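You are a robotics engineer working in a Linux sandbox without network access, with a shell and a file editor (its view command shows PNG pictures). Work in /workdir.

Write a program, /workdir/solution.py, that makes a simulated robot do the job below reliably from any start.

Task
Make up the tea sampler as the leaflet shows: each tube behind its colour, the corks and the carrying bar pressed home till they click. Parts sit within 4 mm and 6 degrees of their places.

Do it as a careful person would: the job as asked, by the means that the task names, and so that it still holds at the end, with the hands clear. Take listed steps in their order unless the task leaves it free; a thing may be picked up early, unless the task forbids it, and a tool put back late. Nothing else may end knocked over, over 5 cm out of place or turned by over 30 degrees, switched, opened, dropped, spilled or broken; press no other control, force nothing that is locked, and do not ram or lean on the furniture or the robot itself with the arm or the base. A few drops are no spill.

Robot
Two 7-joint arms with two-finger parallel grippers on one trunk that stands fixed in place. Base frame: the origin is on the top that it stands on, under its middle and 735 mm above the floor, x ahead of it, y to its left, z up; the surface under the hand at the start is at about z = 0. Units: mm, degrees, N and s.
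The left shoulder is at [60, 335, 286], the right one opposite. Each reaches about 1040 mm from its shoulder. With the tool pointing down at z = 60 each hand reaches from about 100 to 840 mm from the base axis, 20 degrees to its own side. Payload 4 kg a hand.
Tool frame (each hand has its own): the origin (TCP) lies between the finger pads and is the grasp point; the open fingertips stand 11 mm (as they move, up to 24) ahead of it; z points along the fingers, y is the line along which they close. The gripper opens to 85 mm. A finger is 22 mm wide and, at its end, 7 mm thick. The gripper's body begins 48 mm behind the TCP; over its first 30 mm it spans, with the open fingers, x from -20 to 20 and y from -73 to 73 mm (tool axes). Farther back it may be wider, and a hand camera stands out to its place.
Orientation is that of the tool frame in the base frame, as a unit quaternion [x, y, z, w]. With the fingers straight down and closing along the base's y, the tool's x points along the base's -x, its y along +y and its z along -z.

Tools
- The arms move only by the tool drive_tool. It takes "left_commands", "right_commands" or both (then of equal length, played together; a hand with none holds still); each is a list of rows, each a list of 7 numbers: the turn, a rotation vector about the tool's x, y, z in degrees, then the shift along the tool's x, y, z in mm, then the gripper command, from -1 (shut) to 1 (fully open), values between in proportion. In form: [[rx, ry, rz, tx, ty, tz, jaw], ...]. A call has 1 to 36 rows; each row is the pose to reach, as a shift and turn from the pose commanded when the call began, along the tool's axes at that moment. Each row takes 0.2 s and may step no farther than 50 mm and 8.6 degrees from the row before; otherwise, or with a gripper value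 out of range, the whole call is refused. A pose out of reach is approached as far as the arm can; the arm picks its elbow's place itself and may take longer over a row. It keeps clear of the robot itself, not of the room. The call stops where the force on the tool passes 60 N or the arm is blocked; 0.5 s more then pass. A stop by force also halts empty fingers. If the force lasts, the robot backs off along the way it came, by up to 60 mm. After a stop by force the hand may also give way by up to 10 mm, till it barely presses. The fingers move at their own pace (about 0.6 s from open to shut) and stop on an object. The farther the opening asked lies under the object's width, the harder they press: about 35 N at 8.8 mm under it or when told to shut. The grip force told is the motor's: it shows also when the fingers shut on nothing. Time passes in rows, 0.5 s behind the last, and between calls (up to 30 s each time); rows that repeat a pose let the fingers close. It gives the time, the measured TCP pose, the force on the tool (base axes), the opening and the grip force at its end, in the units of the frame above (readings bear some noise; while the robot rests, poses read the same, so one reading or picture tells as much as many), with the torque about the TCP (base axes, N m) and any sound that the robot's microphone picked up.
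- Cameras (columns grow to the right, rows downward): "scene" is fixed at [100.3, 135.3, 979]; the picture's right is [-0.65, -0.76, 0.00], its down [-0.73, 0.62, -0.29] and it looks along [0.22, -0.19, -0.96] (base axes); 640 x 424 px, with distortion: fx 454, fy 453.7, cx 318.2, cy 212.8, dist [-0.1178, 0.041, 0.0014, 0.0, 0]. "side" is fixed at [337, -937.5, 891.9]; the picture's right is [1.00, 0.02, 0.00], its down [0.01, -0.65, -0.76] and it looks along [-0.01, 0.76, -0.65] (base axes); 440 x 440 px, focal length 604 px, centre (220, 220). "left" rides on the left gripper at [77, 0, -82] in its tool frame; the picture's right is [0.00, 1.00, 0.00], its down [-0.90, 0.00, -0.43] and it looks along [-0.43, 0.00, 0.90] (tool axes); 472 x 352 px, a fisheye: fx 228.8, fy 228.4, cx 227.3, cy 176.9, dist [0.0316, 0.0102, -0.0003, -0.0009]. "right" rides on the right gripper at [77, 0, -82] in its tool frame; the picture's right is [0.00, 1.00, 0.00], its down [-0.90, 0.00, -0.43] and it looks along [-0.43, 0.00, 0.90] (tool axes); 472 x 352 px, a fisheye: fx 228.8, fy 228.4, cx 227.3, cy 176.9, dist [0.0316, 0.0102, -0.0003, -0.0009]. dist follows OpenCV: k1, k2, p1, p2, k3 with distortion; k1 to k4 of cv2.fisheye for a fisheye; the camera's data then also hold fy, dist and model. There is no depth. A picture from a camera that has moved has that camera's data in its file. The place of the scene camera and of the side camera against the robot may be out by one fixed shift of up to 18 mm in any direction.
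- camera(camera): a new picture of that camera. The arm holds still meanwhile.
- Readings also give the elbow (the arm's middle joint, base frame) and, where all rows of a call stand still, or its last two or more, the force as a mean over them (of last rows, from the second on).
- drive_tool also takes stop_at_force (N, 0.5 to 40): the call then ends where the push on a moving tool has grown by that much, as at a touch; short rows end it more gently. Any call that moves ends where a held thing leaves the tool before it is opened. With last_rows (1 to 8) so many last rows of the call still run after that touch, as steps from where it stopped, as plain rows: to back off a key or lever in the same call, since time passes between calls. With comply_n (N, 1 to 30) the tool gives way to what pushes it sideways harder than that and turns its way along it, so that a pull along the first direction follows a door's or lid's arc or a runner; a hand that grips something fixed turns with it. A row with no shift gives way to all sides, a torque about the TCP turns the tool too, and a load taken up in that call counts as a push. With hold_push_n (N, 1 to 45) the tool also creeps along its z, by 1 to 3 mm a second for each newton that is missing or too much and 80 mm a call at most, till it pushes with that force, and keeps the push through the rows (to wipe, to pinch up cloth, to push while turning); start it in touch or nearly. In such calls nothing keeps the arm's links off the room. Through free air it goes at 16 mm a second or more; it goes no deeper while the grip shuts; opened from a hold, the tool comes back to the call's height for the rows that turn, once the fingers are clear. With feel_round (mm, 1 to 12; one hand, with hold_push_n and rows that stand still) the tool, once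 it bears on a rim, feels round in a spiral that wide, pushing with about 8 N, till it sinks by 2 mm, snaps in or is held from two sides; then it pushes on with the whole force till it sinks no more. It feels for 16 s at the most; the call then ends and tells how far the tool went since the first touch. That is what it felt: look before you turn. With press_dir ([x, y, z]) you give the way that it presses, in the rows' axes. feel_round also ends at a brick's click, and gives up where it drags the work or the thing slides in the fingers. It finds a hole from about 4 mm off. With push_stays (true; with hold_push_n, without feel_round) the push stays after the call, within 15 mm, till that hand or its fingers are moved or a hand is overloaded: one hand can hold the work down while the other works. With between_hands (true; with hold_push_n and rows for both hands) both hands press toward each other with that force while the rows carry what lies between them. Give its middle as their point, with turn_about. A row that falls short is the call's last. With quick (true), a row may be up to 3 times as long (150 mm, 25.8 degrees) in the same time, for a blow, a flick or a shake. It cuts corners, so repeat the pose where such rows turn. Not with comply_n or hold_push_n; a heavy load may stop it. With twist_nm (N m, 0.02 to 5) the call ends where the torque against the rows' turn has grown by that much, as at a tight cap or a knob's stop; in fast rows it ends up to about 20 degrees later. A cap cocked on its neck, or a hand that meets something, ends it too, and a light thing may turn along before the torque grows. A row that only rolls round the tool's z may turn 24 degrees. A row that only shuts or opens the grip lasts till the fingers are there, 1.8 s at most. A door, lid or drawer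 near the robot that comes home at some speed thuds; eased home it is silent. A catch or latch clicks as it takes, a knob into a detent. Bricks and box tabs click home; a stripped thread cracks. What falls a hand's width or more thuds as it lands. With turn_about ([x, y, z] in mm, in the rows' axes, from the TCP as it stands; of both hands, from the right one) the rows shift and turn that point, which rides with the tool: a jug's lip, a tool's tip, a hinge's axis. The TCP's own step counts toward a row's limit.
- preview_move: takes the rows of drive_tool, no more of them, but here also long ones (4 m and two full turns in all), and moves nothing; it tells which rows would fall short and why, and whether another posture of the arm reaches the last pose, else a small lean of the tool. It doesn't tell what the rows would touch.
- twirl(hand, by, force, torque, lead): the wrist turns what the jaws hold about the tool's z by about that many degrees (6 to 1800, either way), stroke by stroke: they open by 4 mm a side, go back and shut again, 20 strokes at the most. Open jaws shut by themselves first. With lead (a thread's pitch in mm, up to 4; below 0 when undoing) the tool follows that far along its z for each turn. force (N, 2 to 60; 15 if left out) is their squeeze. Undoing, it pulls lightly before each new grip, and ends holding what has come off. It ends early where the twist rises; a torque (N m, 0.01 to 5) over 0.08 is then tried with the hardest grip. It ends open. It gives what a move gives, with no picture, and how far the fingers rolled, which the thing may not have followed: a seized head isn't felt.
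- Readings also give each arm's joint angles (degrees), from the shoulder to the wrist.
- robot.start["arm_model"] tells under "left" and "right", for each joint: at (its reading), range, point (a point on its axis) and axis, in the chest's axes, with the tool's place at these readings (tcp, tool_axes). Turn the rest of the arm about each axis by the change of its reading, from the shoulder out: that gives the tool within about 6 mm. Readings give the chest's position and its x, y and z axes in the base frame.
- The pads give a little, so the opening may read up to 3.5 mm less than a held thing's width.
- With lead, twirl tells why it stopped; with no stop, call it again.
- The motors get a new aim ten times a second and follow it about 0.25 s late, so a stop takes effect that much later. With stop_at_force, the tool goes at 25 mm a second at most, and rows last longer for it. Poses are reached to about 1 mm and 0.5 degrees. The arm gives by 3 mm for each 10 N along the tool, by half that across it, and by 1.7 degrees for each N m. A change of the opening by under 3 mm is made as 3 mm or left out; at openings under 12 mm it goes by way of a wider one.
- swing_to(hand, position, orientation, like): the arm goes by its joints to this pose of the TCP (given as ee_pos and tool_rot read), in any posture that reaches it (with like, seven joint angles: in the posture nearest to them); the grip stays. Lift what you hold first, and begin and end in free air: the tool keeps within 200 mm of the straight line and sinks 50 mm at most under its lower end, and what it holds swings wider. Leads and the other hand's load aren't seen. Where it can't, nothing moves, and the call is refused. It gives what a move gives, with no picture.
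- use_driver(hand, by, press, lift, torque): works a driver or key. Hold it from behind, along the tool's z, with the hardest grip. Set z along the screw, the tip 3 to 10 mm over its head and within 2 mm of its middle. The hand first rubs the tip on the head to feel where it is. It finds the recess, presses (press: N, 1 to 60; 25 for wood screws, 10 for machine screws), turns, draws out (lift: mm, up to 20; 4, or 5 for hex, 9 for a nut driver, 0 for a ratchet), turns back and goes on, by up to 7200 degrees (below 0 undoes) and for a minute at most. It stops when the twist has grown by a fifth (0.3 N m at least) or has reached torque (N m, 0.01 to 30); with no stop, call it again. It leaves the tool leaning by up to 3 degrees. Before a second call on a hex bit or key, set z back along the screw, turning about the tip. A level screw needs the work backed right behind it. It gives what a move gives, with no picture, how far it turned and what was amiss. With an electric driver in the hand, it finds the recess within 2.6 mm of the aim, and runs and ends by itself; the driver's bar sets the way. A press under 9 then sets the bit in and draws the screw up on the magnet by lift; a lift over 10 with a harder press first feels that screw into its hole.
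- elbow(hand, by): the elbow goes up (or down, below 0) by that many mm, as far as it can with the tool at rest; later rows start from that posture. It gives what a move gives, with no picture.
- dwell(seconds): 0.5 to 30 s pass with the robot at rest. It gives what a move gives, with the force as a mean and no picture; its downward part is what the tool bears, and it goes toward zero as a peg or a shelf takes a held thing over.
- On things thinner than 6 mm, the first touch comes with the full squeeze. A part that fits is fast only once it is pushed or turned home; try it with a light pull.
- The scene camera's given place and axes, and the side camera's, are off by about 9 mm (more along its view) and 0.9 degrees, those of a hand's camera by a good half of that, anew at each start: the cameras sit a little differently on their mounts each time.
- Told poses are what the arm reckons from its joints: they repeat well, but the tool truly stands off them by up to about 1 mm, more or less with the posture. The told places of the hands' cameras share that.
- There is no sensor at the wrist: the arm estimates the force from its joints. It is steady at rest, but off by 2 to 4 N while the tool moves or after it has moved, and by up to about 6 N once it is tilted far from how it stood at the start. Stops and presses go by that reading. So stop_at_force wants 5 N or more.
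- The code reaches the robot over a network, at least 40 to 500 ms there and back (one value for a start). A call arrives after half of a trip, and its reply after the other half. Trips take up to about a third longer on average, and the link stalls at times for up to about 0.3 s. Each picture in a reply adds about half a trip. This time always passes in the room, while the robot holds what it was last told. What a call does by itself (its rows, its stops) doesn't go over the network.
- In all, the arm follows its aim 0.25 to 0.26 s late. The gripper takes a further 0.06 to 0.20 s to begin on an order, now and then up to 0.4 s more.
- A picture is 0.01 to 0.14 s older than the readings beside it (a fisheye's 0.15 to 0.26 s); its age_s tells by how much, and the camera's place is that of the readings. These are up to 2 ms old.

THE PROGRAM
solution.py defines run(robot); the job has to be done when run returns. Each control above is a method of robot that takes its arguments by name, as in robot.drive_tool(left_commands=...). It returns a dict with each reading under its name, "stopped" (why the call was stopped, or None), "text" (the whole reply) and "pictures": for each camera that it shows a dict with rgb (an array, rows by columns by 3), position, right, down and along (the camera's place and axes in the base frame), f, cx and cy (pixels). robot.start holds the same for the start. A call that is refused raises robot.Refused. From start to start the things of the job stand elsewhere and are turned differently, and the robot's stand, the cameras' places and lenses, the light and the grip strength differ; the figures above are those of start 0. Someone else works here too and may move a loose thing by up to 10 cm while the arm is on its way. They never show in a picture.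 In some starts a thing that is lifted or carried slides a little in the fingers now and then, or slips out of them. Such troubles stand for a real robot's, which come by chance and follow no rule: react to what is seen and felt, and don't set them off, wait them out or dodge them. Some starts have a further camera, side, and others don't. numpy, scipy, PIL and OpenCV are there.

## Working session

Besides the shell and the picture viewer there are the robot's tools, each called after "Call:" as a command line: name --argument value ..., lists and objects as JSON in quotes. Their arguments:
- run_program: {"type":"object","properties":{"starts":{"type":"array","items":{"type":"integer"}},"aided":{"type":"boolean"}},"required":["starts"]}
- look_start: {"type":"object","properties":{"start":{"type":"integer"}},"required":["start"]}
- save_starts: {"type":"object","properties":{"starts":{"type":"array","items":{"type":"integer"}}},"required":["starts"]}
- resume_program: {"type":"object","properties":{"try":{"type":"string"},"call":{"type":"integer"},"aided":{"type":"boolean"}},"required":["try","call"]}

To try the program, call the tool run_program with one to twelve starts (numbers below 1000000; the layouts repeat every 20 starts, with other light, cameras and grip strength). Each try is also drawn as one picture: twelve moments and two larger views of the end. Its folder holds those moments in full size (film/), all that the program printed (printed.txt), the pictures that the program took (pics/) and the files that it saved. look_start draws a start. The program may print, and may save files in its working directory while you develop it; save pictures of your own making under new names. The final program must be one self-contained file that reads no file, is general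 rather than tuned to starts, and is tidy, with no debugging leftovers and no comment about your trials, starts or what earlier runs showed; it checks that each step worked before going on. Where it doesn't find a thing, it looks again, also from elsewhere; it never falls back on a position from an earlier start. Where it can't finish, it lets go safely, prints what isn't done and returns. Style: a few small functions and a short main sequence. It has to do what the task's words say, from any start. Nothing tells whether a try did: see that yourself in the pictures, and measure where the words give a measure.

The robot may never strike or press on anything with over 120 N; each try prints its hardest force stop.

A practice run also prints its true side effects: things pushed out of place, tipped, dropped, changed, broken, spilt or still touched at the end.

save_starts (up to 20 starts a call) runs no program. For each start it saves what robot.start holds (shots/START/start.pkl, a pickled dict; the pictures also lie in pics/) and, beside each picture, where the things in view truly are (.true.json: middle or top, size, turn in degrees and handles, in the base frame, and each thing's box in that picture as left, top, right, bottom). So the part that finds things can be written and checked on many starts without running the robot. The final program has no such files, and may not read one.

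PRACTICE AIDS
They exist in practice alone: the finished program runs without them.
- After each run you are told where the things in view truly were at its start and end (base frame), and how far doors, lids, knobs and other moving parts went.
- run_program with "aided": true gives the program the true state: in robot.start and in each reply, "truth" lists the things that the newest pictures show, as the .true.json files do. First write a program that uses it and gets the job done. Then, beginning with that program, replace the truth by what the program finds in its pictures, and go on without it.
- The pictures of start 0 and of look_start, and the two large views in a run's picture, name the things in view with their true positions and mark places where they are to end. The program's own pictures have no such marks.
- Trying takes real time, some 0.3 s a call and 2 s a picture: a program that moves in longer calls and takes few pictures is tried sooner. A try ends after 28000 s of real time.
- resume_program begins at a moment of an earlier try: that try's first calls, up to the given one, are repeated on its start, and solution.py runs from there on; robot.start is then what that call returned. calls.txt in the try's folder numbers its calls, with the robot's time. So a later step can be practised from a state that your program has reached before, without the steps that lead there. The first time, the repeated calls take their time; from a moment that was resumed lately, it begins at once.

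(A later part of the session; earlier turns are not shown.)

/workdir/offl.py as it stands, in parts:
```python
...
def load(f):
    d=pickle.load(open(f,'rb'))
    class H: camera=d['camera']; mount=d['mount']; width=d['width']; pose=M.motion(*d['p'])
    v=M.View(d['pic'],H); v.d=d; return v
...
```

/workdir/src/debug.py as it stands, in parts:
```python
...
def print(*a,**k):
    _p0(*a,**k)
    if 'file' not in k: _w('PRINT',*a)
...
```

```bash
cd /workdir && sed -n 360,720p src/main.py; cat src/debug.py
```

```text
    def rise(self, z):
        """Goes straight up. After a touch the arm's aim is uncertain, so up there it is set anew."""
        if self.adrift and not self.held_width:
            z = max(z, SWING_Z)
        if self.aim[2, 3] < z - 2:
            self.move(motion(z=z - self.aim[2, 3]) @ self.aim)
        if self.adrift:
            self.swing(motion(z=max(0, z - self.aim[2, 3])) @ self.aim)

    def travel(self, goal, opening=None, clear=CLEAR_Z):
        """Goes to a pose by way of a height that is clear of the kit."""
        self.rise(clear)
        self.move(motion(z=max(0, clear - goal[2, 3])) @ goal, opening)
        if goal[2, 3] < clear - 2:
            self.move(goal)

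    def park(self):
        self.travel(level(self.rack, 300, 0, 340 * np.sign(self.turn), self.turn))
        self.swing(self.aim)
        self.adrift = True


# ---------------------------------------------------------------- finding things

def sight_rack(view, around, span):
    """The rack's rough pose, or None."""
    rack, score = locate([view], labels_outline, level(around, RACK_Z), span, [9, 9, 0, 0, 0, 3],
                         turns=range(-45, 46, 3), cell=2.0)
    return rack if score > 0.76 else None


def find_rack(left, right):
    """Looks at the pictures from the start, then from further places."""
    ahead = motion(400)
    for hand in (left, right):
        rack = sight_rack(View(hand.robot.start["pictures"][hand.side], hand), ahead, (250, 350))
        if rack is not None:
            return rack
    for x, y in ((330, 130), (250, 200), (420, 200)):
        for hand in (left, right):
            hand.travel(motion(x, y * np.sign(hand.turn), 360), clear=300)
        for hand in (left, right):
            rack = sight_rack(hand.look(), ahead, (250, 350))
            if rack is not None:
                return rack
    raise Setback("the rack can't be seen")


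def calibrate(hand):
    """Fits the camera's mount and the rack's pose to views of the labels from several sides."""
    views, racks, s = [], [], np.sign(hand.turn)
    for x, y, z, turn in ((-20, 40, 280, 0), (-30, 110, 200, 0), (-30, -70, 200, 0), (-30, 0, 200, -45),
                          (-30, 0, 200, 45), (-110, 0, 200, 90), (0, 0, 200, 90)):
        hand.travel(level(hand.rack, z, x, s * y, s * turn), opening=85)
        view = hand.look()
        rack, score = locate([view], labels_outline, hand.rack, (30, 30), [9, 9, 9, 1, 1, 3],
                             turns=(-2, 0, 2), lifts=(-12, -4, 4, 12), cell=1.5)
        if score < 0.76:
            return False
        views.append(view)
        racks.append(rack)

    def misfit(x):
        hand.mount[:] = x[6:]
        return edge_errors(views, traces, hand.rack @ motion(*x[:6]))

    x = np.r_[np.zeros(6), hand.mount]
    for tolerance in (20, 1, 0.4):
        traces = [view.trace(labels_outline, rack, 2) for view, rack in zip(views, racks)]
        x = solve(misfit, x, [50, 50, 0, 0, 0, 10, 10, 10, 10, 1, 1, 1], tolerance)
        racks = [hand.rack @ motion(*x[:6])] * len(views)
    fits = np.mean(abs(misfit(x)) < 1) > 0.8
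    hand.rack = racks[0]
    hand.label_tints = np.array([np.median([tints(view, carry(hand.rack, box(LABEL_X, y, 0, 7, 24, 2, 2)[:, :3]))
                                            for view in views], axis=(0, 1)) for y in SLOTS])
    return fits


def refind_rack(hand, clear=CLEAR_Z):
    for x, y in ((-130, 0), (20, 60), (-60, -60)):
        goal = hand.aim.copy()
        goal[:3, 3] = level(hand.rack, 320, x, y)[:3, 3]
        hand.travel(goal, clear=clear)
        rack = sight_rack(hand.look(), hand.rack, (150, 150))
        if rack is not None:
            hand.rack = rack
            return
    raise Setback("the rack can't be seen")


def look_at_rack(hand, spot, clear=CLEAR_Z):
    """Takes a picture from a pose in the rack's frame, and brings the rack's pose up to date with it."""
    for _ in range(2):
        hand.travel(level(hand.rack, 0) @ spot, clear=clear)
        view = hand.look()
        rack, share = refine([view], labels_outline, hand.rack, [3, 3, 0, 0, 0, 0.3])
        if share > 0.6:
            hand.rack = rack
            return view
        refind_rack(hand, clear)
    raise Setback("the rack's labels don't show")


def prepare(hand, rack):
    hand.rack = rack
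    for _ in range(3):
        if calibrate(hand):
            return
        refind_rack(hand)
    raise Setback(f"the {hand.side} camera can't be calibrated")


def on_rack(pose, rack):
    x, y = between(rack, pose)[:2, 3]
    return abs(x + 8) < 45 and abs(y) < 140


def find(hand, part, attempt):
    """All loose parts of a kind, the clearest first. Each further attempt looks from elsewhere."""
    area = level(hand.rack, part.rest_z, *part.area)
    x, y, z = ((70, 0, 240), (40, -50, 260), (100, 50, 280))[attempt % 3]
    views = []
    for turn in (hand.turn / 2, hand.turn):
        hand.travel(level(area, z, x, y, turn), opening=85)
        views.append(hand.look())
    if part.long:
        places = search(views, part.outline, area, (130, 140), np.arange(-60, 61, 1.5), 4, cell=1.5)
    else:
        places = search(views, part.outline, area, (160, 170), count=12)
    return [pose for pose, score in places if score > 0.85 * part.match and not on_rack(pose, hand.rack)]


# ---------------------------------------------------------------- handling the parts

def room_for_hand(hand, grasp, others):
    """How far the fingers stay from other corks, and the camera and the gripper from the rack."""
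    fingers = carry(grasp, [(x, y, -15) for x in (-8, 0, 8) for y in (-25, 25)])
    gaps = [np.linalg.norm(fingers[:, :2] - other[:2, 3], axis=1).min() - 20 for other in others]
    bulk = carry(between(hand.rack, grasp), [(-77, 0, 82), (0, -35, 60), (0, 35, 60), (0, 0, 110)])
    return min(*gaps, 6, np.hypot(bulk[:, 0], np.maximum(abs(bulk[:, 1]) - POST_Y, 0)).min() - 45)


def choose_grip(hand, part, pose, others, attempt):
    """The hand's turn and tilt on a part: as upright as the arm's reach and the neighbours allow."""
    def cost(grip):
        turn, tilt = grip
        grasp = grasp_of(part, pose, motion(rz=turn) @ motion(ry=tilt))
        crowding = -4 * room_for_hand(hand, grasp, others) if part is CORK else 0
        return abs(tilt) + abs(turn - hand.turn) / 6 + 5 * max(0, LEAST_REACH - hand.reach(grasp)) + crowding

    if part is CORK:
        grips = product(range(-150, 1, 30), range(0, 26, 5))
    else:
        grips = product((hand.turn,) if part.long else (90, 75, 60), (0,) if part.long else range(-20, 21, 5))
    grips = sorted(grips, key=cost)
    turns = list(dict.fromkeys(turn for turn, _ in grips))
    turn, tilt = next(grip for grip in grips if grip[0] == turns[attempt % 3 if part is CORK else 0])
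    return motion(rz=turn) @ motion(ry=tilt)


def grasp_of(part, pose, grip):
    grasp = pose @ motion(z=part.grip) @ grip
    return grasp @ motion(z=max(0, BOARD_Z + FINGER_REACH - grasp[2, 3]))


def inspect(hand, part, pose, grip):
    """Looks at a part from just above it. Gives its exact pose, or None if it isn't there, and the picture."""
    if part.long:
        views = []
        for y, z in ((0, CLEAR_Z), (25, pose[2, 3] + 55)):
            hand.travel(level(pose, z, 0, y) @ grip, part.opening, clear=z)
            views.append(hand.look())
        roll = 45 if part is PLATE else 0
        pose, score = locate(views, part.outline, pose, (10, 10), [5, 5, 3, 1, roll / 5, 2], turns=range(-2, 3),
                             lifts=range(-8, 17, 4), rolls=range(-roll, roll + 1, 15))
        pose = pose if leans(pose) else level(pose, pose[2, 3])
    else:
        back = -0.25 * carry(grip, hand.wrist)
        hand.travel(motion(z=40) @ grasp_of(part, pose @ motion(*back[:2]), grip), part.opening)
        views = [hand.look()]
        pose, score = locate(views, part.outline, pose, (4, 4), [5, 5, 0, 0, 0, 0])
    return pose if score > part.match else None, views[-1]


def pick(hand, part, pose, grip):
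    """Grips and lifts a part. Gives its pose in the hand, with the fingers closing along its x."""
    grasp = grasp_of(part, pose, grip)
    hand.move(grasp @ motion(z=26), part.opening)
    hand.move(grasp, step=5, stop_at_force=8)
    if hand.pose[2, 3] > grasp[2, 3] + 4:
        raise Setback("the fingers didn't get down to it")
    hand.move(opening=0)
    if not -4.5 < hand.width - part.width < 3:
        hand.move(opening=part.opening)
        raise Setback("the fingers missed it")
    held = between(hand.pose, pose @ motion(rz=heading(grip) - hand.turn if part is CORK else 0))
    held[1, 3] = between(grasp, pose)[1, 3]
    hand.held_width, hand.taken_at = hand.width, grasp
    hand.move(motion(z=30) @ hand.aim, step=15)
    return held


def carrying_height(part):
    return max(CLEAR_Z, POST_TOP_Z + 18 + part.depth + part.grip)


def see_held(view, part, held):
    """The part's pose in the hand, as it may have slid."""
    along = 3 if part is PLATE else 0
    pose, _ = locate([view], part.outline, view.hand @ held, (2 * part.long, 2 * along),
                     [1, along, 3, 2 * part.long, 0, part.long], lifts=range(2, -13, -2))
    return between(view.hand, pose)


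def line_up(hand, part, held, slot):
    """Sees the part and the rack in one picture. Gives the part's pose in the hand."""
    z = max(CLEAR_Z - part.grip, part.entry_z + 20 + part.depth)
    spot = motion(-130 - held[1, 3] if part is PLATE else 0, slot, z) @ np.linalg.inv(held)
    return see_held(look_at_rack(hand, spot, carrying_height(part)), part, held)


def enter(hand, part, held, place):
    """Sets the held part's foot gently into the hole at a place. Tells whether it went in."""
    mouth = level(place, part.entry_z + part.depth) @ np.linalg.inv(held)
    hand.rise(mouth[2, 3] + 10)
    hand.move(motion(z=hand.aim[2, 3] - mouth[2, 3]) @ mouth)
    hand.move(motion(z=9) @ mouth, step=5, stop_at_force=8)
    if not hand.adrift:
        hand.move(motion(z=-5) @ mouth, step=0.8, stop_at_force=5)
    if hand.adrift and part.long:
        held = see_held(hand.look(), part, held)
        if abs((hand.pose @ held)[2, 3] - part.entry_z - part.depth) < 3:
            hand.push(10, feel_round=4)
    return (hand.pose @ held)[2, 3] < part.entry_z + part.depth - 3


def insert(hand, part, held, slot):
    """Lowers the held part to its seat. Where it lands on the rim, it tries again a little beside."""
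    for x, y in ((0, 0), (0, -1.5), (0, 1.5), (-1.5, 0), (1.5, 0), (0, -3), (0, 3)):
        held = line_up(hand, part, held, slot)
        if enter(hand, part, held, level(hand.rack, 0, x, slot + y)):
            hand.move(motion(z=part.seat_z - 8 - (hand.aim @ held)[2, 3]) @ hand.aim, step=4, stop_at_force=8)
            if (hand.pose @ held)[2, 3] > part.seat_z + 3:
                held = see_held(hand.look(), part, held)
            if (hand.pose @ held)[2, 3] < part.seat_z + 4:
                return
    raise Setback("it doesn't go in")


def press(hand):
    """Pushes harder and harder till it clicks."""
    for force in (12, 18, 24, 30, 38):
        if not hand.clicked:
            hand.push(force)
    return hand.clicked


def is_in_place(hand, part, slot):
    """Whether the part shows in its place, from above or else from a second side."""
    for x, y in ((0, 0), (-15, -20 * np.sign(hand.turn))):
        view = look_at_rack(hand, motion(x, slot + y, CLEAR_Z + 30 * part.long, rz=hand.turn))
        place = level(hand.rack, part.seat_z, 0, slot)
        pose, score = locate([view], part.outline, place, (2, 2), [1, 1, 0, 0, 0, 0])
        if part is TUBE:
            if slot_by_colour(view, pose, hand.label_tints) == slot:
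                return True
        elif score > 0.9 * part.match:
            return True
    return False


def tamp(hand, part, slot):
    """Presses a part that lies in its place with the shut fingers. Tells whether it clicked."""
    top = level(hand.rack, part.seat_z + FINGER_REACH, 0, slot, hand.turn)
    hand.travel(motion(z=20) @ top, opening=0)
    hand.move(motion(z=-6) @ top, step=3, stop_at_force=8)
    return press(hand)


def put_back(hand, part):
    """Sets a part that is still held down where it was taken."""
    if hand.held_width:
        hand.travel(motion(z=30) @ hand.taken_at, clear=carrying_height(part))
        hand.move(motion(z=-3) @ hand.taken_at, step=4, stop_at_force=8)
        hand.let_go()


def fetch(hand, part, free, attempt):
    """Finds and lifts a part of a kind. Gives its pose in the hand and the free slot that it belongs in."""
    found = find(hand, part, attempt)
    for guess in found[:3]:
        grip = choose_grip(hand, part, guess, [other for other in found[:len(free)] if other is not guess], attempt)
        pose, view = inspect(hand, part, guess, grip)
        if pose is not None:
            slot = slot_by_colour(view, pose, hand.label_tints) if part is TUBE else free[0]
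            if part is PLATE and (leans(pose) or attempt > 1):
                part, grip = PLATE_BY_WALL, motion(WALL_X * (-1) ** attempt) @ grip
            if slot in free:
                return pick(hand, part, pose, grip), slot
    raise Setback("none is in sight")


def fit_one(hand, part, free, attempt):
    """One attempt at one part. Gives the slot that it is home in, or None."""
    slot, hand.clicked = None, False
    try:
        held, slot = fetch(hand, part, free, attempt)
        insert(hand, part, held, slot)
        if part.clicks:
            press(hand)
        hand.let_go()
    except Setback as setback:
        print(f"{part.name}: {setback}")
        with suppress(Setback):
            put_back(hand, part)
    if slot is None or not is_in_place(hand, part, slot):
        return None
    if part.clicks and not (hand.clicked or tamp(hand, part, slot)):
        print(f"{part.name}: pressed in, but no click was heard")
    return slot


def fit_all(hand, part, slots):
    free = list(slots)
    while free:
        attempts = (fit_one(hand, part, free, attempt) for attempt in range(8))
        slot = next((slot for slot in attempts if slot is not None), None)
        if slot is None:
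            raise Setback(f"no success with the {part.name}")
        free.remove(slot)


def run(robot):
    left, right = Hand(robot, "left", 90), Hand(robot, "right", -90)
    to_do = [(right, PLATE, [0]), (left, TUBE, SLOTS), (right, CORK, SLOTS), (right, BAR, [0])]
    try:
        left.rise(360)
        right.rise(360)
        left.rack = right.rack = find_rack(left, right)
        left.park()
        while to_do:
            hand, part, slots = to_do[0]
            if hand.label_tints is None:
                prepare(hand, right.rack)
            fit_all(hand, part, slots)
            to_do.pop(0)
            if not to_do or to_do[0][0] is not hand:
                hand.park()
        print("The tea sampler is made up.")
    except Setback as setback:
        print(f"Stopped ({setback}). Not done: {', '.join(part.name for _, part, _ in to_do)}.")
        for hand in (left, right):
            with suppress(Setback):
                hand.rise(300)


# ---- development logging (not part of the final program)
import pickle as _pk, inspect as _in, traceback as _tb
np.set_printoptions(precision=2,suppress=True,linewidth=200)
_log=open('log.txt','w'); _n=[0,0]; _truth=[None]
def _w(*a): print(*a,file=_log,flush=True)
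def _six(p): return np.r_[p[:3,3],Rotation.from_matrix(p[:3,:3]).as_rotvec(degrees=True)]
def _who():
    return [f.function for f in _in.stack(0)[2:] if f.function not in('call','push','look_at_rack','move','rise','travel','look','<genexpr>','_call','_look','_f','_move','swing')][0]
_c0=Hand.call
def _call(self,control,**a):
    _n[1]+=1
    r=_c0(self,control,**a); s=self.side
    if control=='camera':
        _truth[0]=r.get('truth'); return r
    extra=[l[:260].replace('the force on the tool changed by as much as was asked; the commanded pose now lies on the row\'s line, as far along as the tool got','touch') for l in r['text'].split('\n') if not l.startswith(('left_','right_','chest','time_s')) and 'joints allow a turn' not in l]
    g={k:v for k,v in a.items() if k in('stop_at_force','hold_push_n','feel_round')}
    _w(f"#{_n[1]} {r['time_s']} {s[0]} {_who()} {control if control!='drive_tool' else ''}",g or '',r[s+'_ee_pos'],'F',r[s+'_contact_force'],'w',r[s+'_grip_width'],r[s+'_gripper_force'],'el',np.round(r[s+'_elbow']).astype(int),'j',' '.join(f'{a:.0f}' for a in r[s+'_joint angles']),extra or '')
    return r
Hand.call=_call
_m0=Hand.move
def _move(self,goal=None,*a,**k):
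    _m0(self,goal,*a,**k)
    if goal is not None and _who() in ('enter',): _w('       err',(self.pose-goal)[:3,3],change(goal,self.pose)[3:])
Hand.move=_move
_l0=Hand.look
def _look(self):
    v=_l0(self); _n[0]+=1; name=f'{_n[0]:03d}_{self.side[0]}_{_who()}'
    _pk.dump(dict(pic=v.lens,p=v.hand[:3,3],camera=self.camera,mount=self.mount.copy(),width=self.width,rack=self.rack,truth=_truth[0],tints=self.label_tints),open(name+'.pkl','wb'))
    _w(f'#{_n[1]} PIC',name); return v
Hand.look=_look
def _wrap(name,show):
    f0=globals()[name]
    def _f(*a,**k):
        r=f0(*a,**k); _w('   ',name,show(r,*a,**k)); return r
    globals()[name]=_f
def _near(p):
    c=[t for t in (_truth[0] or []) if 'board' not in t['name'] and 'leaflet' not in t['name']]
    if not c: return ''
    t=min(c,key=lambda t:np.linalg.norm(np.array([*t['centre'][:2],t['foot_top_z'][1]])-p[:3,3]))
    return f"TRUE {t['name']} d {p[:3,3]-np.array([*t['centre'][:2],t['foot_top_z'][1]])} yaw {t['yaw']} tilt {t['tilt']}"
_wrap('locate',lambda r,v,o,around,*a,**k:f"{o.__name__} {_six(r[0])} score {r[1]:.2f} d {_six(between(around,r[0]))} {_near(r[0]) if o is not labels_outline else ''}")
_wrap('search',lambda r,v,o,*a,**k:' '.join(f"({p[0,3]:.0f},{p[1,3]:.0f}):{s:.2f}" for p,s in r) if len(r)>1 else '')
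_s1=search
def search(v,o,around,span,turns=(0,),count=1,cell=1.0):
    return (_s1 if count>1 else _s1.__closure__[0].cell_contents)(v,o,around,span,turns,count,cell=cell)
_wrap('calibrate',lambda r,h:f"{r} rack {_six(h.rack)} mount {h.mount}")
_wrap('pick',lambda r,h,part,p,g:f"{part.name} held {_six(r)}")
_wrap('see_held',lambda r,v,part,held:f"{part.name} slid {_six(between(held,r))}")
def _gaps(view,tube,label_tints):
    eye = between(tube, view.pose)[:2, 3]
    band = np.vstack([ring(0, z, 12.7, 40)[:, :3] for z in (-29, -33, -37)])
    band = band[band[:, :2] @ eye > 0.7 * 12.7 * np.linalg.norm(eye)]
    return np.percentile(np.linalg.norm(tints(view, carry(tube, band))[:, None] - label_tints, axis=2), 35, axis=0)
_wrap('slot_by_colour',lambda r,*a:f"{r} {_gaps(*a)}")
_wrap('enter',lambda r,h,part,held,place:f"{part.name} {r} off {between(level(place,part.entry_z+part.depth),h.pose@held)[:3,3]} clicked {h.clicked}")
_wrap('choose_grip',lambda r,h,part,p,*a:f'turn {heading(r):.0f} tilt {np.degrees(np.arcsin(-r[2,0])):.0f} reach {h.reach(grasp_of(part,p,r)):.0f}')
_wrap('press',lambda r,h:f'{r}')
_wrap('look_at_rack',lambda r,h,*a:f"rack {_six(h.rack)[[0,1,5]]} share {refine([r],labels_outline,h.rack,[3,3,0,0,0,.3])[1]:.2f}")
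_wrap('is_in_place',lambda r,h,part,slot:f"{part.name} {slot} {r}")
_p0=print
def print(*a,**k):
    _p0(*a,**k)
    if 'file' not in k: _w('PRINT',*a)
_r0=run
def run(robot):
    _pk.dump(dict(robot.start),open('start.pkl','wb'))
    _r0(robot)
```

```bash
cd /workdir && ls runs | tail -60 | tr '\n' ' '; echo; cat summ.py; cat elb.py; grep -h "PRINT" runs/0{1[5-9],2[0-2]}*/log.txt 2>/dev/null | sort | uniq -c | sort -rn | head -20
```

```text
012_start8 013_start0 013_start11 013_start16 013_start5 013_start6 013_start9 014_start9 015_start9 016_start9 017_start9 018_start9 019_start16 019_start17 019_start2 019_start4 019_start6 019_start9 020_start12 020_start13 020_start14 020_start15 020_start18 020_start19 020_start21 020_start23 020_start25 020_start28 020_start37 020_start7 021_start40 021_start41 021_start42 021_start43 021_start44 021_start48 022_start28 022_start29 022_start30 022_start31 022_start36 022_start49 022_start50 022_start56 022_start57 022_start65 022_start68 022_start77 023_start60 023_start76 023_start88 023_start97 024_start60 024_start76 024_start88 024_start97 025_start60 025_start81 025_start88 025_start97 
import sys,re
for run in sys.argv[1:]:
    L=open(run+'/log.txt').read().split('\n')
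    ev=[]
    for l in L:
        if l.startswith('PRINT') and 'made up' not in l: ev.append(l[6:70])
        elif ' enter ' in l and not l.startswith('#') and ' False off' in l: ev.append('RIM '+l.split('enter ')[1].split(' False')[0]+l.split('off')[1].split('clicked')[0].replace('  ',' '))
        elif 'see_held' in l and not l.startswith('#'):
            v=[float(x) for x in l.split('[')[1].split(']')[0].split()]
            if abs(v[2])>2.2 or max(map(abs,v))>2.5: ev.append('SLID '+l.split('see_held ')[1].split(' slid')[0]+str([round(x,1) for x in v]))
        elif 'press False' in l: ev.append('NOCLICK')
        elif 'is_in_place' in l and l.endswith('False'): ev.append(l.strip())
        elif 'calibrate False' in l: ev.append('CALFAIL')
        elif l.startswith('#') and ('thud' in l or 'left the tool' in l or 'out of reach' in l or 'blocked' in l or 'passed' in l): ev.append(' '.join(l.split()[:4])+' '+l[l.index('[',l.index(' j ')):][:70])
        elif l.startswith('#') and ' refind_rack ' in l and 'PIC' not in l: ev.append('REFIND')
    print(run.split('/')[-1],'|'.join(ev))
import sys,re
for run in sys.argv[1:]:
    out={}
    rack=None
    for l in open(run+'/log.txt'):
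        m=re.match(r'#(\d+) \S+ ([lr]) (\w+) .*? el \[\s*(-?\d+)\s+(-?\d+)\s+(-?\d+)\] j ([-\d ]+)',l)
        if m:
            y=abs(int(m[5])); k=(m[2],m[3])
            if y>out.get(k,(0,))[0]: out[k]=(y,m[1],m[7].split()[2])
        m=re.search(r'calibrate True rack \[\s*(\S+)\s+(\S+)',l)
        if m: rack=(round(float(m[1])),round(float(m[2])))
    for s in 'lr':
        top=sorted([(v,k[1]) for k,v in out.items() if k[0]==s],reverse=True)[:3]
        print(run.split('/')[-1] if s=='l' else '   ',rack if s=='l' else '',s,' '.join(f'{n}:{v[0]}(#{v[1]},j3 {v[2]})' for v,n in top),end=' | ' if s=='l' else '\n')
     27 PRINT The tea sampler is made up.
     10 PRINT hole plate: the fingers didn't get down to it
      5 PRINT INJECTED cork row 2 of 5 rise
      3 PRINT tube: it doesn't go in
      3 PRINT cork: the fingers missed it
      3 PRINT cork: none is in sight
      3 PRINT INJECTED cork row 4 of 5 rise
      3 PRINT INJECTED cork row 3 of 5 rise
      2 PRINT hole plate: it slipped from the fingers
      2 PRINT Stopped (no success with the hole plate). Not done: hole plate, tube, cork, carrying bar.
      2 PRINT INJECTED hole plate row 2 of 5 rise
      2 PRINT INJECTED cork row 1 of 5 rise
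      2 PRINT INJECTED carrying bar row 4 of 7 travel
      2 PRINT INJECTED carrying bar row 4 of 5 rise
      1 PRINT swing [-0.5  0.   0.1]
      1 PRINT swing [-0.2 -0.2 -0.4]
      1 PRINT swing [ 0.1  0.  -0.1]
      1 PRINT slow [-0.1  0.4  0.6] [-0.1  0.3  0.3] [0.  0.2 0.2] [-0.1  0.3 -0.5] [-0.3  0.3  0.1]
      1 PRINT slow [ 0.2 -0.2  0.1] [ 0.3 -0.3 -0.4] [0.5 0.  0.4] [ 0.4 -0.1 -0.4] [-0.1  0.   0. ]
      1 PRINT slow [ 0.1  0.  -0.2] [0.1 0.  0.2] [ 0.1 -0.1 -0.4] [0.4 0.  0.3] [ 0.1 -0.4  0. ]
```

```bash
cd /workdir && cat > moved.py <<'EOF'
import sys,glob,pickle,numpy as np,os
for run in sys.argv[1:]:
    last={}
    ev=[]
    files=[run+'/start.pkl']+sorted(glob.glob(run+'/[0-9]*.pkl'))
    for f in files:
        d=pickle.load(open(f,'rb'))
        for t in d.get('truth') or []:
            c=np.array(t['centre']); n=t['name']
            if n in last:
                c0,f0=last[n]
                if np.linalg.norm(c-c0)>3 and abs(c[2]-c0[2])<2: ev.append(f"{n} {np.round(c0)}->{np.round(c)} between {f0} and {os.path.basename(f)}")
            last[n]=(c,os.path.basename(f))
    print(run,[e for e in ev][:6])
EOF
python3 - <<'EOF'
import pickle
d=pickle.load(open('/workdir/runs/020_start12/start.pkl','rb'))
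print([t['name'] for t in d['truth']])
EOF
python3 moved.py runs/020* runs/022* | cut -c1-420
```

```text
['hole plate', 'green tea tube', 'yellow tea tube', 'red tea tube', 'blue tea tube', 'white tea tube', 'cork', 'cork', 'cork', 'cork', 'cork', 'carrying bar', 'sampler rack', 'sampler leaflet', 'sampler work board']
runs/020_start12 ['cork [ 301. -204.   22.]->[ 301. -264.   22.] between start.pkl and start.pkl', 'cork [ 301. -264.   22.]->[ 288. -308.   22.] between start.pkl and start.pkl', 'cork [ 288. -308.   22.]->[ 381. -234.   22.] between start.pkl and start.pkl', 'cork [ 381. -234.   22.]->[ 381. -294.   22.] between start.pkl and start.pkl', 'cork [ 381. -294.   22.]->[ 301. -204.   22.] between start.pkl and 001_r_cal
runs/020_start13 ['cork [ 301. -204.   22.]->[ 301. -264.   22.] between start.pkl and start.pkl', 'cork [ 301. -264.   22.]->[ 282. -326.   22.] between start.pkl and start.pkl', 'cork [ 282. -326.   22.]->[ 381. -234.   22.] between start.pkl and start.pkl', 'cork [ 381. -234.   22.]->[ 365. -289.   22.] between start.pkl and start.pkl', 'cork [ 365. -289.   22.]->[ 301. -204.   22.] between start.pkl and 001_l_fin
runs/020_start14 ['cork [ 291. -247.   22.]->[ 301. -314.   22.] between start.pkl and start.pkl', 'cork [ 301. -314.   22.]->[ 301. -374.   22.] between start.pkl and start.pkl', 'cork [ 301. -374.   22.]->[ 381. -284.   22.] between start.pkl and start.pkl', 'cork [ 381. -284.   22.]->[ 381. -344.   22.] between start.pkl and start.pkl', 'cork [ 381. -344.   22.]->[ 291. -247.   22.] between start.pkl and 001_l_fin
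runs/020_start15 ['cork [ 301. -204.   22.]->[ 301. -264.   22.] between start.pkl and start.pkl', 'cork [ 301. -264.   22.]->[ 306. -337.   22.] between start.pkl and start.pkl', 'cork [ 306. -337.   22.]->[ 381. -234.   22.] between start.pkl and start.pkl', 'cork [ 381. -234.   22.]->[ 381. -294.   22.] between start.pkl and start.pkl', 'cork [ 381. -294.   22.]->[ 301. -204.   22.] between start.pkl and 001_l_fin
runs/020_start18 ['cork [ 301. -204.   22.]->[ 301. -264.   22.] between start.pkl and start.pkl', 'cork [ 301. -264.   22.]->[ 311. -334.   22.] between start.pkl and start.pkl', 'cork [ 311. -334.   22.]->[ 381. -234.   22.] between start.pkl and start.pkl', 'cork [ 381. -234.   22.]->[ 390. -296.   22.] between start.pkl and start.pkl', 'cork [ 390. -296.   22.]->[ 301. -204.   22.] between start.pkl and 001_r_cal
runs/020_start19 ['cork [ 289. -274.   22.]->[ 301. -314.   22.] between start.pkl and start.pkl', 'cork [ 301. -314.   22.]->[ 301. -374.   22.] between start.pkl and start.pkl', 'cork [ 301. -374.   22.]->[ 381. -284.   22.] between start.pkl and start.pkl', 'cork [ 381. -284.   22.]->[ 387. -334.   22.] between start.pkl and start.pkl', 'cork [ 387. -334.   22.]->[ 289. -274.   22.] between start.pkl and 001_l_fin
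runs/020_start21 ['cork [ 315. -146.   22.]->[ 301. -214.   22.] between start.pkl and start.pkl', 'cork [ 301. -214.   22.]->[ 301. -274.   22.] between start.pkl and start.pkl', 'cork [ 301. -274.   22.]->[ 381. -184.   22.] between start.pkl and start.pkl', 'cork [ 381. -184.   22.]->[ 381. -244.   22.] between start.pkl and start.pkl', 'cork [ 381. -244.   22.]->[ 315. -146.   22.] between start.pkl and 001_l_fin
runs/020_start23 ['cork [ 319. -193.   22.]->[ 315. -255.   22.] between start.pkl and start.pkl', 'cork [ 315. -255.   22.]->[ 301. -324.   22.] between start.pkl and start.pkl', 'cork [ 301. -324.   22.]->[ 381. -234.   22.] between start.pkl and start.pkl', 'cork [ 381. -234.   22.]->[ 381. -294.   22.] between start.pkl and start.pkl', 'cork [ 381. -294.   22.]->[ 319. -193.   22.] between start.pkl and 001_l_fin
runs/020_start25 ['cork [ 292. -160.   22.]->[ 301. -214.   22.] between start.pkl and start.pkl', 'cork [ 301. -214.   22.]->[ 283. -269.   22.] between start.pkl and start.pkl', 'cork [ 283. -269.   22.]->[ 381. -184.   22.] between start.pkl and start.pkl', 'cork [ 381. -184.   22.]->[ 381. -244.   22.] between start.pkl and start.pkl', 'cork [ 381. -244.   22.]->[ 292. -160.   22.] between start.pkl and 001_l_fin
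runs/020_start28 ['cork [ 251. -154.   22.]->[ 251. -214.   22.] between start.pkl and start.pkl', 'cork [ 251. -214.   22.]->[ 251. -274.   22.] between start.pkl and start.pkl', 'cork [ 251. -274.   22.]->[ 331. -184.   22.] between start.pkl and start.pkl', 'cork [ 331. -184.   22.]->[ 331. -244.   22.] between start.pkl and start.pkl', 'cork [ 331. -244.   22.]->[ 251. -154.   22.] between start.pkl and 001_l_fin
runs/020_start37 ['cork [ 301. -254.   22.]->[ 301. -314.   22.] between start.pkl and start.pkl', 'cork [ 301. -314.   22.]->[ 319. -392.   22.] between start.pkl and start.pkl', 'cork [ 319. -392.   22.]->[ 397. -282.   22.] between start.pkl and start.pkl', 'cork [ 397. -282.   22.]->[ 388. -356.   22.] between start.pkl and start.pkl', 'cork [ 388. -356.   22.]->[ 301. -254.   22.] between start.pkl and 001_r_cal
runs/020_start7 ['cork [ 303. -187.   22.]->[ 320. -257.   22.] between start.pkl and start.pkl', 'cork [ 320. -257.   22.]->[ 301. -324.   22.] between start.pkl and start.pkl', 'cork [ 301. -324.   22.]->[ 381. -234.   22.] between start.pkl and start.pkl', 'cork [ 381. -234.   22.]->[ 381. -294.   22.] between start.pkl and start.pkl', 'cork [ 381. -294.   22.]->[ 303. -187.   22.] between start.pkl and 001_r_cali
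runs/022_start28 ['cork [ 251. -154.   22.]->[ 251. -214.   22.] between start.pkl and start.pkl', 'cork [ 251. -214.   22.]->[ 251. -274.   22.] between start.pkl and start.pkl', 'cork [ 251. -274.   22.]->[ 331. -184.   22.] between start.pkl and start.pkl', 'cork [ 331. -184.   22.]->[ 331. -244.   22.] between start.pkl and start.pkl', 'cork [ 331. -244.   22.]->[ 251. -154.   22.] between start.pkl and 001_l_fin
runs/022_start29 ['cork [ 251. -154.   22.]->[ 259. -214.   22.] between start.pkl and start.pkl', 'cork [ 259. -214.   22.]->[ 251. -274.   22.] between start.pkl and start.pkl', 'cork [ 251. -274.   22.]->[ 331. -184.   22.] between start.pkl and start.pkl', 'cork [ 331. -184.   22.]->[ 341. -235.   22.] between start.pkl and start.pkl', 'cork [ 341. -235.   22.]->[ 251. -154.   22.] between start.pkl and 001_r_cal
runs/022_start30 ['cork [ 301. -304.   22.]->[ 301. -364.   22.] between start.pkl and start.pkl', 'cork [ 301. -364.   22.]->[ 301. -424.   22.] between start.pkl and start.pkl', 'cork [ 301. -424.   22.]->[ 381. -334.   22.] between start.pkl and start.pkl', 'cork [ 381. -334.   22.]->[ 381. -394.   22.] between start.pkl and start.pkl', 'cork [ 381. -394.   22.]->[ 301. -304.   22.] between start.pkl and 001_r_cal
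runs/022_start31 ['cork [ 236. -194.   22.]->[ 251. -264.   22.] between start.pkl and start.pkl', 'cork [ 251. -264.   22.]->[ 251. -324.   22.] between start.pkl and start.pkl', 'cork [ 251. -324.   22.]->[ 331. -234.   22.] between start.pkl and start.pkl', 'cork [ 331. -234.   22.]->[ 331. -294.   22.] between start.pkl and start.pkl', 'cork [ 331. -294.   22.]->[ 236. -194.   22.] between start.pkl and 001_r_cal
runs/022_start36 ['cork [ 297. -316.   22.]->[ 301. -364.   22.] between start.pkl and start.pkl', 'cork [ 301. -364.   22.]->[ 301. -424.   22.] between start.pkl and start.pkl', 'cork [ 301. -424.   22.]->[ 381. -334.   22.] between start.pkl and start.pkl', 'cork [ 381. -334.   22.]->[ 381. -394.   22.] between start.pkl and start.pkl', 'cork [ 381. -394.   22.]->[ 297. -316.   22.] between start.pkl and 001_r_cal
runs/022_start49 ['cork [ 251. -154.   22.]->[ 259. -214.   22.] between start.pkl and start.pkl', 'cork [ 259. -214.   22.]->[ 251. -274.   22.] between start.pkl and start.pkl', 'cork [ 251. -274.   22.]->[ 331. -184.   22.] between start.pkl and start.pkl', 'cork [ 331. -184.   22.]->[ 341. -235.   22.] between start.pkl and start.pkl', 'cork [ 341. -235.   22.]->[ 251. -154.   22.] between start.pkl and 001_l_fin
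runs/022_start50 ['cork [ 301. -304.   22.]->[ 301. -364.   22.] between start.pkl and start.pkl', 'cork [ 301. -364.   22.]->[ 301. -424.   22.] between start.pkl and start.pkl', 'cork [ 301. -424.   22.]->[ 381. -334.   22.] between start.pkl and start.pkl', 'cork [ 381. -334.   22.]->[ 381. -394.   22.] between start.pkl and start.pkl', 'cork [ 381. -394.   22.]->[ 301. -304.   22.] between start.pkl and 001_r_cal
runs/022_start56 ['cork [ 297. -316.   22.]->[ 301. -364.   22.] between start.pkl and start.pkl', 'cork [ 301. -364.   22.]->[ 301. -424.   22.] between start.pkl and start.pkl', 'cork [ 301. -424.   22.]->[ 381. -334.   22.] between start.pkl and start.pkl', 'cork [ 381. -334.   22.]->[ 381. -394.   22.] between start.pkl and start.pkl', 'cork [ 381. -394.   22.]->[ 297. -316.   22.] between start.pkl and 001_r_cal
runs/022_start57 ['cork [ 301. -254.   22.]->[ 301. -314.   22.] between start.pkl and start.pkl', 'cork [ 301. -314.   22.]->[ 319. -392.   22.] between start.pkl and start.pkl', 'cork [ 319. -392.   22.]->[ 397. -282.   22.] between start.pkl and start.pkl', 'cork [ 397. -282.   22.]->[ 388. -356.   22.] between start.pkl and start.pkl', 'cork [ 388. -356.   22.]->[ 301. -254.   22.] between start.pkl and 001_r_cal
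runs/022_start65 ['cork [ 292. -160.   22.]->[ 301. -214.   22.] between start.pkl and start.pkl', 'cork [ 301. -214.   22.]->[ 283. -269.   22.] between start.pkl and start.pkl', 'cork [ 283. -269.   22.]->[ 381. -184.   22.] between start.pkl and start.pkl', 'cork [ 381. -184.   22.]->[ 381. -244.   22.] between start.pkl and start.pkl', 'cork [ 381. -244.   22.]->[ 292. -160.   22.] between start.pkl and 001_l_fin
runs/022_start68 ['cork [ 251. -154.   22.]->[ 251. -214.   22.] between start.pkl and start.pkl', 'cork [ 251. -214.   22.]->[ 251. -274.   22.] between start.pkl and start.pkl', 'cork [ 251. -274.   22.]->[ 331. -184.   22.] between start.pkl and start.pkl', 'cork [ 331. -184.   22.]->[ 331. -244.   22.] between start.pkl and start.pkl', 'cork [ 331. -244.   22.]->[ 251. -154.   22.] between start.pkl and 001_l_fin
runs/022_start77 ['cork [ 301. -254.   22.]->[ 301. -314.   22.] between start.pkl and start.pkl', 'cork [ 301. -314.   22.]->[ 319. -392.   22.] between start.pkl and start.pkl', 'cork [ 319. -392.   22.]->[ 397. -282.   22.] between start.pkl and start.pkl', 'cork [ 397. -282.   22.]->[ 388. -356.   22.] between start.pkl and start.pkl', 'cork [ 388. -356.   22.]->[ 301. -254.   22.] between start.pkl and 001_l_fin
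```

```bash
cd /workdir && cat > moved.py <<'EOF'
import sys,glob,pickle,numpy as np,os
for run in sys.argv[1:]:
    seen={}
    ev=[]
    files=[run+'/start.pkl']+sorted(glob.glob(run+'/[0-9]*.pkl'))
    for k,f in enumerate(files):
        d=pickle.load(open(f,'rb'))
        for t in d.get('truth') or []:
            c=np.array(t['centre']); n=t['name']
            old=seen.setdefault(n,[])
            if k and old and all(np.linalg.norm(c-o)>3 for o in old) and abs(c[2]-old[0][2])<1.5 and not (n=='cork' and len(old)<5):
                ev.append(f"{n} {np.round(old[0][:2])}->{np.round(c[:2])} {os.path.basename(f)[:-4]}")
            if all(np.linalg.norm(c-o)>3 for o in old): old.append(c)
    if ev: print(run,ev[:4])
EOF
python3 moved.py runs/019* runs/020* runs/021* runs/022* | cut -c1-300
```

```text
runs/019_start17 ['hole plate [311. -54.]->[339. -54.] 013_r_is_in_place']
runs/019_start2 ['cork [ 301. -204.]->[ 242. -305.] 069_r_inspect']
runs/020_start12 ['cork [ 301. -204.]->[ 252. -247.] 048_r_inspect']
runs/020_start14 ['cork [ 291. -247.]->[ 442. -360.] 055_r_inspect', 'cork [ 291. -247.]->[ 452. -363.] 056_r_line_up']
runs/020_start15 ['cork [ 301. -204.]->[ 379. -204.] 055_r_find']
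runs/020_start19 ['cork [ 289. -274.]->[ 348. -359.] 066_r_inspect', 'cork [ 289. -274.]->[ 363. -373.] 067_r_inspect']
runs/021_start40 ['cork [ 297. -191.]->[ 251. -192.] 012_r_find', 'cork [ 297. -191.]->[ 460. -234.] 015_r_find', 'cork [ 297. -191.]->[ 357. -263.] 018_r_find']
runs/021_start41 ['cork [ 315. -146.]->[ 438. -184.] 012_r_find', 'cork [ 315. -146.]->[ 276. -116.] 015_r_find']
runs/021_start42 ['cork [ 301. -204.]->[ 249. -204.] 012_r_find', 'cork [ 301. -204.]->[ 255. -282.] 015_r_find', 'cork [ 301. -204.]->[ 434. -235.] 018_r_find']
runs/021_start43 ['cork [ 319. -193.]->[ 263. -144.] 011_r_find', 'cork [ 319. -193.]->[ 364. -165.] 021_r_find', 'carrying bar [241.  -4.]->[238.  -3.] 021_r_find']
runs/021_start44 ['cork [ 305. -213.]->[ 326. -167.] 012_r_find', 'cork [ 305. -213.]->[ 373. -225.] 015_r_find']
runs/021_start48 ['cork [ 251. -154.]->[ 190. -130.] 012_r_find', 'cork [ 251. -154.]->[ 292. -123.] 015_r_find', 'cork [ 251. -154.]->[ 379. -264.] 018_r_find', 'carrying bar [191.  46.]->[192.  49.] 022_r_find']
runs/022_start49 ['cork [ 251. -154.]->[ 200. -174.] 073_r_inspect']
runs/022_start65 ['cork [ 292. -160.]->[ 396. -187.] 069_r_inspect', 'cork [ 292. -160.]->[ 402. -163.] 070_r_inspect', 'cork [ 292. -160.]->[ 285. -277.] 072_r_find', 'cork [ 292. -160.]->[ 281. -285.] 081_r_find']
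```

```bash
cd /workdir && python3 summ.py runs/019_start2 runs/020_start1[2459] runs/022_start49 runs/022_start65 | cut -c1-700; awk '/PIC 067/,/PIC 075/' runs/022_start65/log.txt | grep -v "^    *$" | cut -c1-190 | grep -v "travel\|  err" | head -70
```

```text
019_start2 cork: none is in sight|SLID carrying bar[0.8, -0.0, -2.6, 0.2, 0.0, 0.1]
020_start12 cork: none is in sight|RIM cork [-0.17 0.36 1.01] |SLID carrying bar[-1.0, 0.0, -7.4, 1.1, -0.0, -0.2]
020_start14 RIM cork [0.97 0.58 0.65] |RIM cork [0.03 0.76 2.16] |RIM cork [0.53 0.25 0.91] |SLID carrying bar[0.1, -0.0, -2.9, -0.4, 0.0, 0.1]
020_start15 cork: the fingers missed it
020_start19 RIM cork [0.08 0.32 0.51] |SLID carrying bar[-0.1, 0.0, -6.9, 0.3, 0.0, -0.1]
022_start49 #129 185.0 l insert ['left hand out of reach, approached as far as the arm can: row 9 (row|#139 199.6 l insert ['left hand out of reach, approached as far as the arm can: row 9 (row|RIM tube [ 0.07 -0.13 -0.98] |#157 225.7 l insert ['left hand out of reach, approached as far as the arm can: row 9 (row|#167 240.2 l insert ['left hand out of reach, approached as far as the arm can: row 9 (row|RIM tube [ 0.26 -0.1 -0.43] |RIM tube [-0.03 -1.04 -0.6 ] |tube: it doesn't go in|is_in_place tube -43.0 False|#215 309.8 l insert ['left hand out of reach, approached as far as the arm can: row 10 (ro|RIM tube [-0.01 -0.07 -1.93] |#233 337.1 l insert ['left hand out of reach, approached as fa
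022_start65 RIM tube [-0.22 -0.4 -1.6 ] |RIM tube [ 0.4  0.19 -0.81] |RIM tube [-0.18 -0.32 -1.87] |RIM tube [ 0.02 0.33 -1.2 ] |cork: the fingers missed it|cork: the fingers missed it|SLID carrying bar[0.2, -0.0, -2.6, -0.4, 0.0, 0.2]
#297 PIC 067_r_find
#298 444.1 r find   [411.3, -218.7, 240.3] F [0.9, -0.4, -1.7] w 85.2 0.1 el [ 156 -331  695] j 3 14 -18 105 4 62 68 
#299 PIC 068_r_find
    search (380,-244):0.85 (282,-270):0.69 (297,-252):0.46 (383,-81):0.35 (443,-81):0.33 (331,-68):0.31 (474,-325):0.28 (415,-82):0.27 (337,-324):0.23 (247,-77):0.23 (297,-228):0.22 (466,-79
    choose_grip turn -90 tilt -0 reach 340
#300 445.7 r inspect   [380.0, -244.1, 200.0] F [1.2, -0.3, 0.0] w 40.4 0.0 el [ 146 -335  698] j 0 12 -17 115 4 53 71 
#301 447.1 r inspect   [379.8, -243.7, 85.2] F [1.9, 0.1, -0.4] w 40.4 0.1 el [ 241 -322  666] j 4 26 -14 125 11 30 64 
#302 PIC 069_r_inspect
    locate cork_outline [ 377.9  -238.58   35.      0.      0.      0.06] score 0.20 d [-2.41  5.06  0.    0.    0.   -0.  ] TRUE cork d [-18.1  -51.58   0.  ] yaw -89.0 tilt 0
    choose_grip turn -60 tilt 5 reach 249
#303 448.8 r inspect   [380.2, -243.6, 200.2] F [1.0, 1.0, -1.2] w 40.4 0.1 el [ 146 -336  698] j -0 12 -18 115 5 53 70 
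#304 450.7 r inspect   [278.8, -263.9, 199.6] F [2.5, 0.8, -0.2] w 40.4 0.0 el [  54 -335  707] j -10 -0 -20 130 -6 53 114 
#305 452.2 r inspect   [278.1, -263.7, 85.0] F [2.8, 0.2, 0.5] w 40.4 0.1 el [ 191 -346  685] j -5 19 -18 142 2 22 106 
#306 PIC 070_r_inspect
    locate cork_outline [ 283.61 -269.68   35.      0.      0.      0.06] score 0.37 d [ 1.27  0.05  0.    0.    0.   -0.  ] TRUE cork d [ 0.61 -0.68  0.  ] yaw 51.0 tilt 0
    choose_grip turn -120 tilt -0 reach 261
#307 453.8 r inspect   [279.0, -263.8, 200.0] F [0.8, 0.6, -0.3] w 40.4 0.1 el [  53 -335  707] j -12 -0 -21 130 -6 53 114 
#308 456.5 r inspect   [297.1, -251.1, 199.4] F [1.7, 0.7, -1.7] w 40.4 0.0 el [  68 -337  707] j -6 2 -25 127 1 51 41 
#309 457.9 r inspect   [297.2, -251.6, 85.0] F [0.6, 1.3, 0.3] w 40.4 0.0 el [ 200 -330  683] j 2 20 -19 139 16 23 25 
#310 PIC 071_r_inspect
    locate cork_outline [ 295.26 -253.63   35.      0.      0.      0.06] score 0.49 d [-2.06 -1.91  0.    0.    0.   -0.  ] TRUE cork d [12.26 15.37  0.  ] yaw 51.0 tilt 0
#311 459.2 r pick   [295.2, -253.9, 71.0] F [0.8, -0.3, 0.0] w 40.4 0.1 el [ 216 -324  677] j 4 22 -16 140 19 19 23 
#312 461.2 r pick  {'stop_at_force': 8} [295.0, -254.0, 44.9] F [-0.3, 2.4, -2.9] w 40.4 0.1 el [ 248 -304  661] j 10 27 -10 142 22 12 19 
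#313 462.7 r pick   [295.1, -254.1, 44.9] F [-0.6, 1.4, -2.5] w 0.0 22.3 el [ 248 -304  661] j 10 27 -10 142 22 12 19 
#314 464.2 r pick   [295.0, -254.1, 44.9] F [-0.6, 1.4, -2.4] w 40.0 0.1 el [ 248 -304  661] j 10 27 -10 142 22 12 19 
PRINT cork: the fingers missed it
#315 465.8 r find   [295.6, -253.5, 199.7] F [0.6, 0.8, -1.7] w 40.0 0.1 el [  65 -337  707] j -10 1 -27 128 1 51 42 
#316 468.7 r find   [381.2, -268.5, 259.8] F [0.5, 0.8, 1.4] w 85.2 0.1 el [ 108 -349  703] j -14 7 -28 109 4 65 120 
#317 PIC 072_r_find
#318 470.9 r find   [381.5, -269.1, 260.3] F [0.9, 1.0, -1.1] w 85.2 0.0 el [ 108 -345  704] j -10 7 -23 109 3 65 76 
#319 PIC 073_r_find
    search (401,-162):0.85 (284,-278):0.74 (476,-330):0.28 (298,-240):0.25 (441,-121):0.23 (334,-329):0.23 (296,-330):0.22 (430,-330):0.22 (499,-268):0.22 (424,-158):0.22 (374,-329):0.21 (38
    choose_grip turn -150 tilt -0 reach 389
#320 473.9 r inspect   [401.2, -161.3, 199.2] F [1.3, 0.0, -1.5] w 40.4 0.2 el [ 188 -308  686] j 12 18 -17 107 6 56 -2 
#321 475.4 r inspect   [400.9, -162.0, 85.5] F [0.5, -1.4, -2.1] w 40.4 0.0 el [ 261 -277  652] j 16 30 -14 116 12 35 -8 
#322 PIC 074_r_inspect
    locate cork_outline [ 401.44 -163.33   35.      0.      0.      0.06] score 0.67 d [ 0.2  -1.71  0.    0.    0.   -0.  ] TRUE cork d [-0.56 -0.33  0.  ] yaw -88.0 tilt 0
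#323 476.6 r pick   [401.3, -163.5, 71.4] F [1.0, -0.4, -0.8] w 40.4 0.0 el [ 271 -273  645] j 17 32 -13 117 13 32 -8 
#324 478.7 r pick  {'stop_at_force': 8} [400.9, -163.8, 45.2] F [0.4, -1.0, -2.0] w 40.4 0.1 el [ 290 -262  632] j 18 35 -11 118 14 28 -9 
#325 479.9 r pick   [402.1, -163.5, 45.1] F [-0.2, 0.2, -2.4] w 26.4 29.7 el [ 290 -262  632] j 18 35 -11 118 14 28 -9 
#326 481.2 r pick   [401.8, -163.3, 75.0] F [0.8, -1.2, 0.6] w 26.4 29.8 el [ 269 -274  647] j 16 31 -13 117 12 33 -8 
    pick cork held [  0.48   0.   -10.1   -0.13   0.22  89.93]
#327 482.9 r line_up   [401.0, -163.6, 202.9] F [-0.7, 0.9, -0.2] w 26.4 29.7 el [ 184 -308  688] j 13 18 -17 107 6 56 -2 
#328 485.5 r line_up   [420.6, 89.6, 203.4] F [-0.5, 0.1, -2.2] w 26.4 29.3 el [ 291 -181  605] j 34 41 -30 71 20 72 26 
#329 486.6 r line_up   [420.5, 89.7, 200.3] F [-0.5, -0.7, -1.5] w 26.4 29.4 el [ 291 -181  604] j 34 41 -30 72 20 72 26 
#330 PIC 075_r_line_up
```

```bash
cd /workdir && cat mont.py | head -20; python3 mont.py v/a.png 2 1.3 runs/022_start65/06[78]*.pkl runs/022_start65/07[01]*.pkl
```

```text
import sys,pickle,cv2,numpy as np
def load(f):
    if f.endswith('.pkl'):
        d=pickle.load(open(f,'rb')); d=d.get('pic',d); return d['rgb'][:,:,::-1].copy()
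    return cv2.imread(f)
def mont(ims,cols,sc=2,flip=True):
    ims=[cv2.resize(i[::-1,::-1] if flip else i,None,fx=sc,fy=sc,interpolation=cv2.INTER_CUBIC) for i in ims]
    h=max(i.shape[0] for i in ims); w=max(i.shape[1] for i in ims)
    ims=[np.pad(i,((0,h-i.shape[0]),(0,w-i.shape[1]),(0,0))) for i in ims]
    while len(ims)%cols: ims.append(ims[0]*0)
    return np.vstack([np.hstack(ims[k:k+cols]) for k in range(0,len(ims),cols)])
if __name__=='__main__':
    out,cols,sc=sys.argv[1],int(sys.argv[2]),float(sys.argv[3])
    cv2.imwrite(out,mont([load(f) for f in sys.argv[4:]],cols,sc))
```

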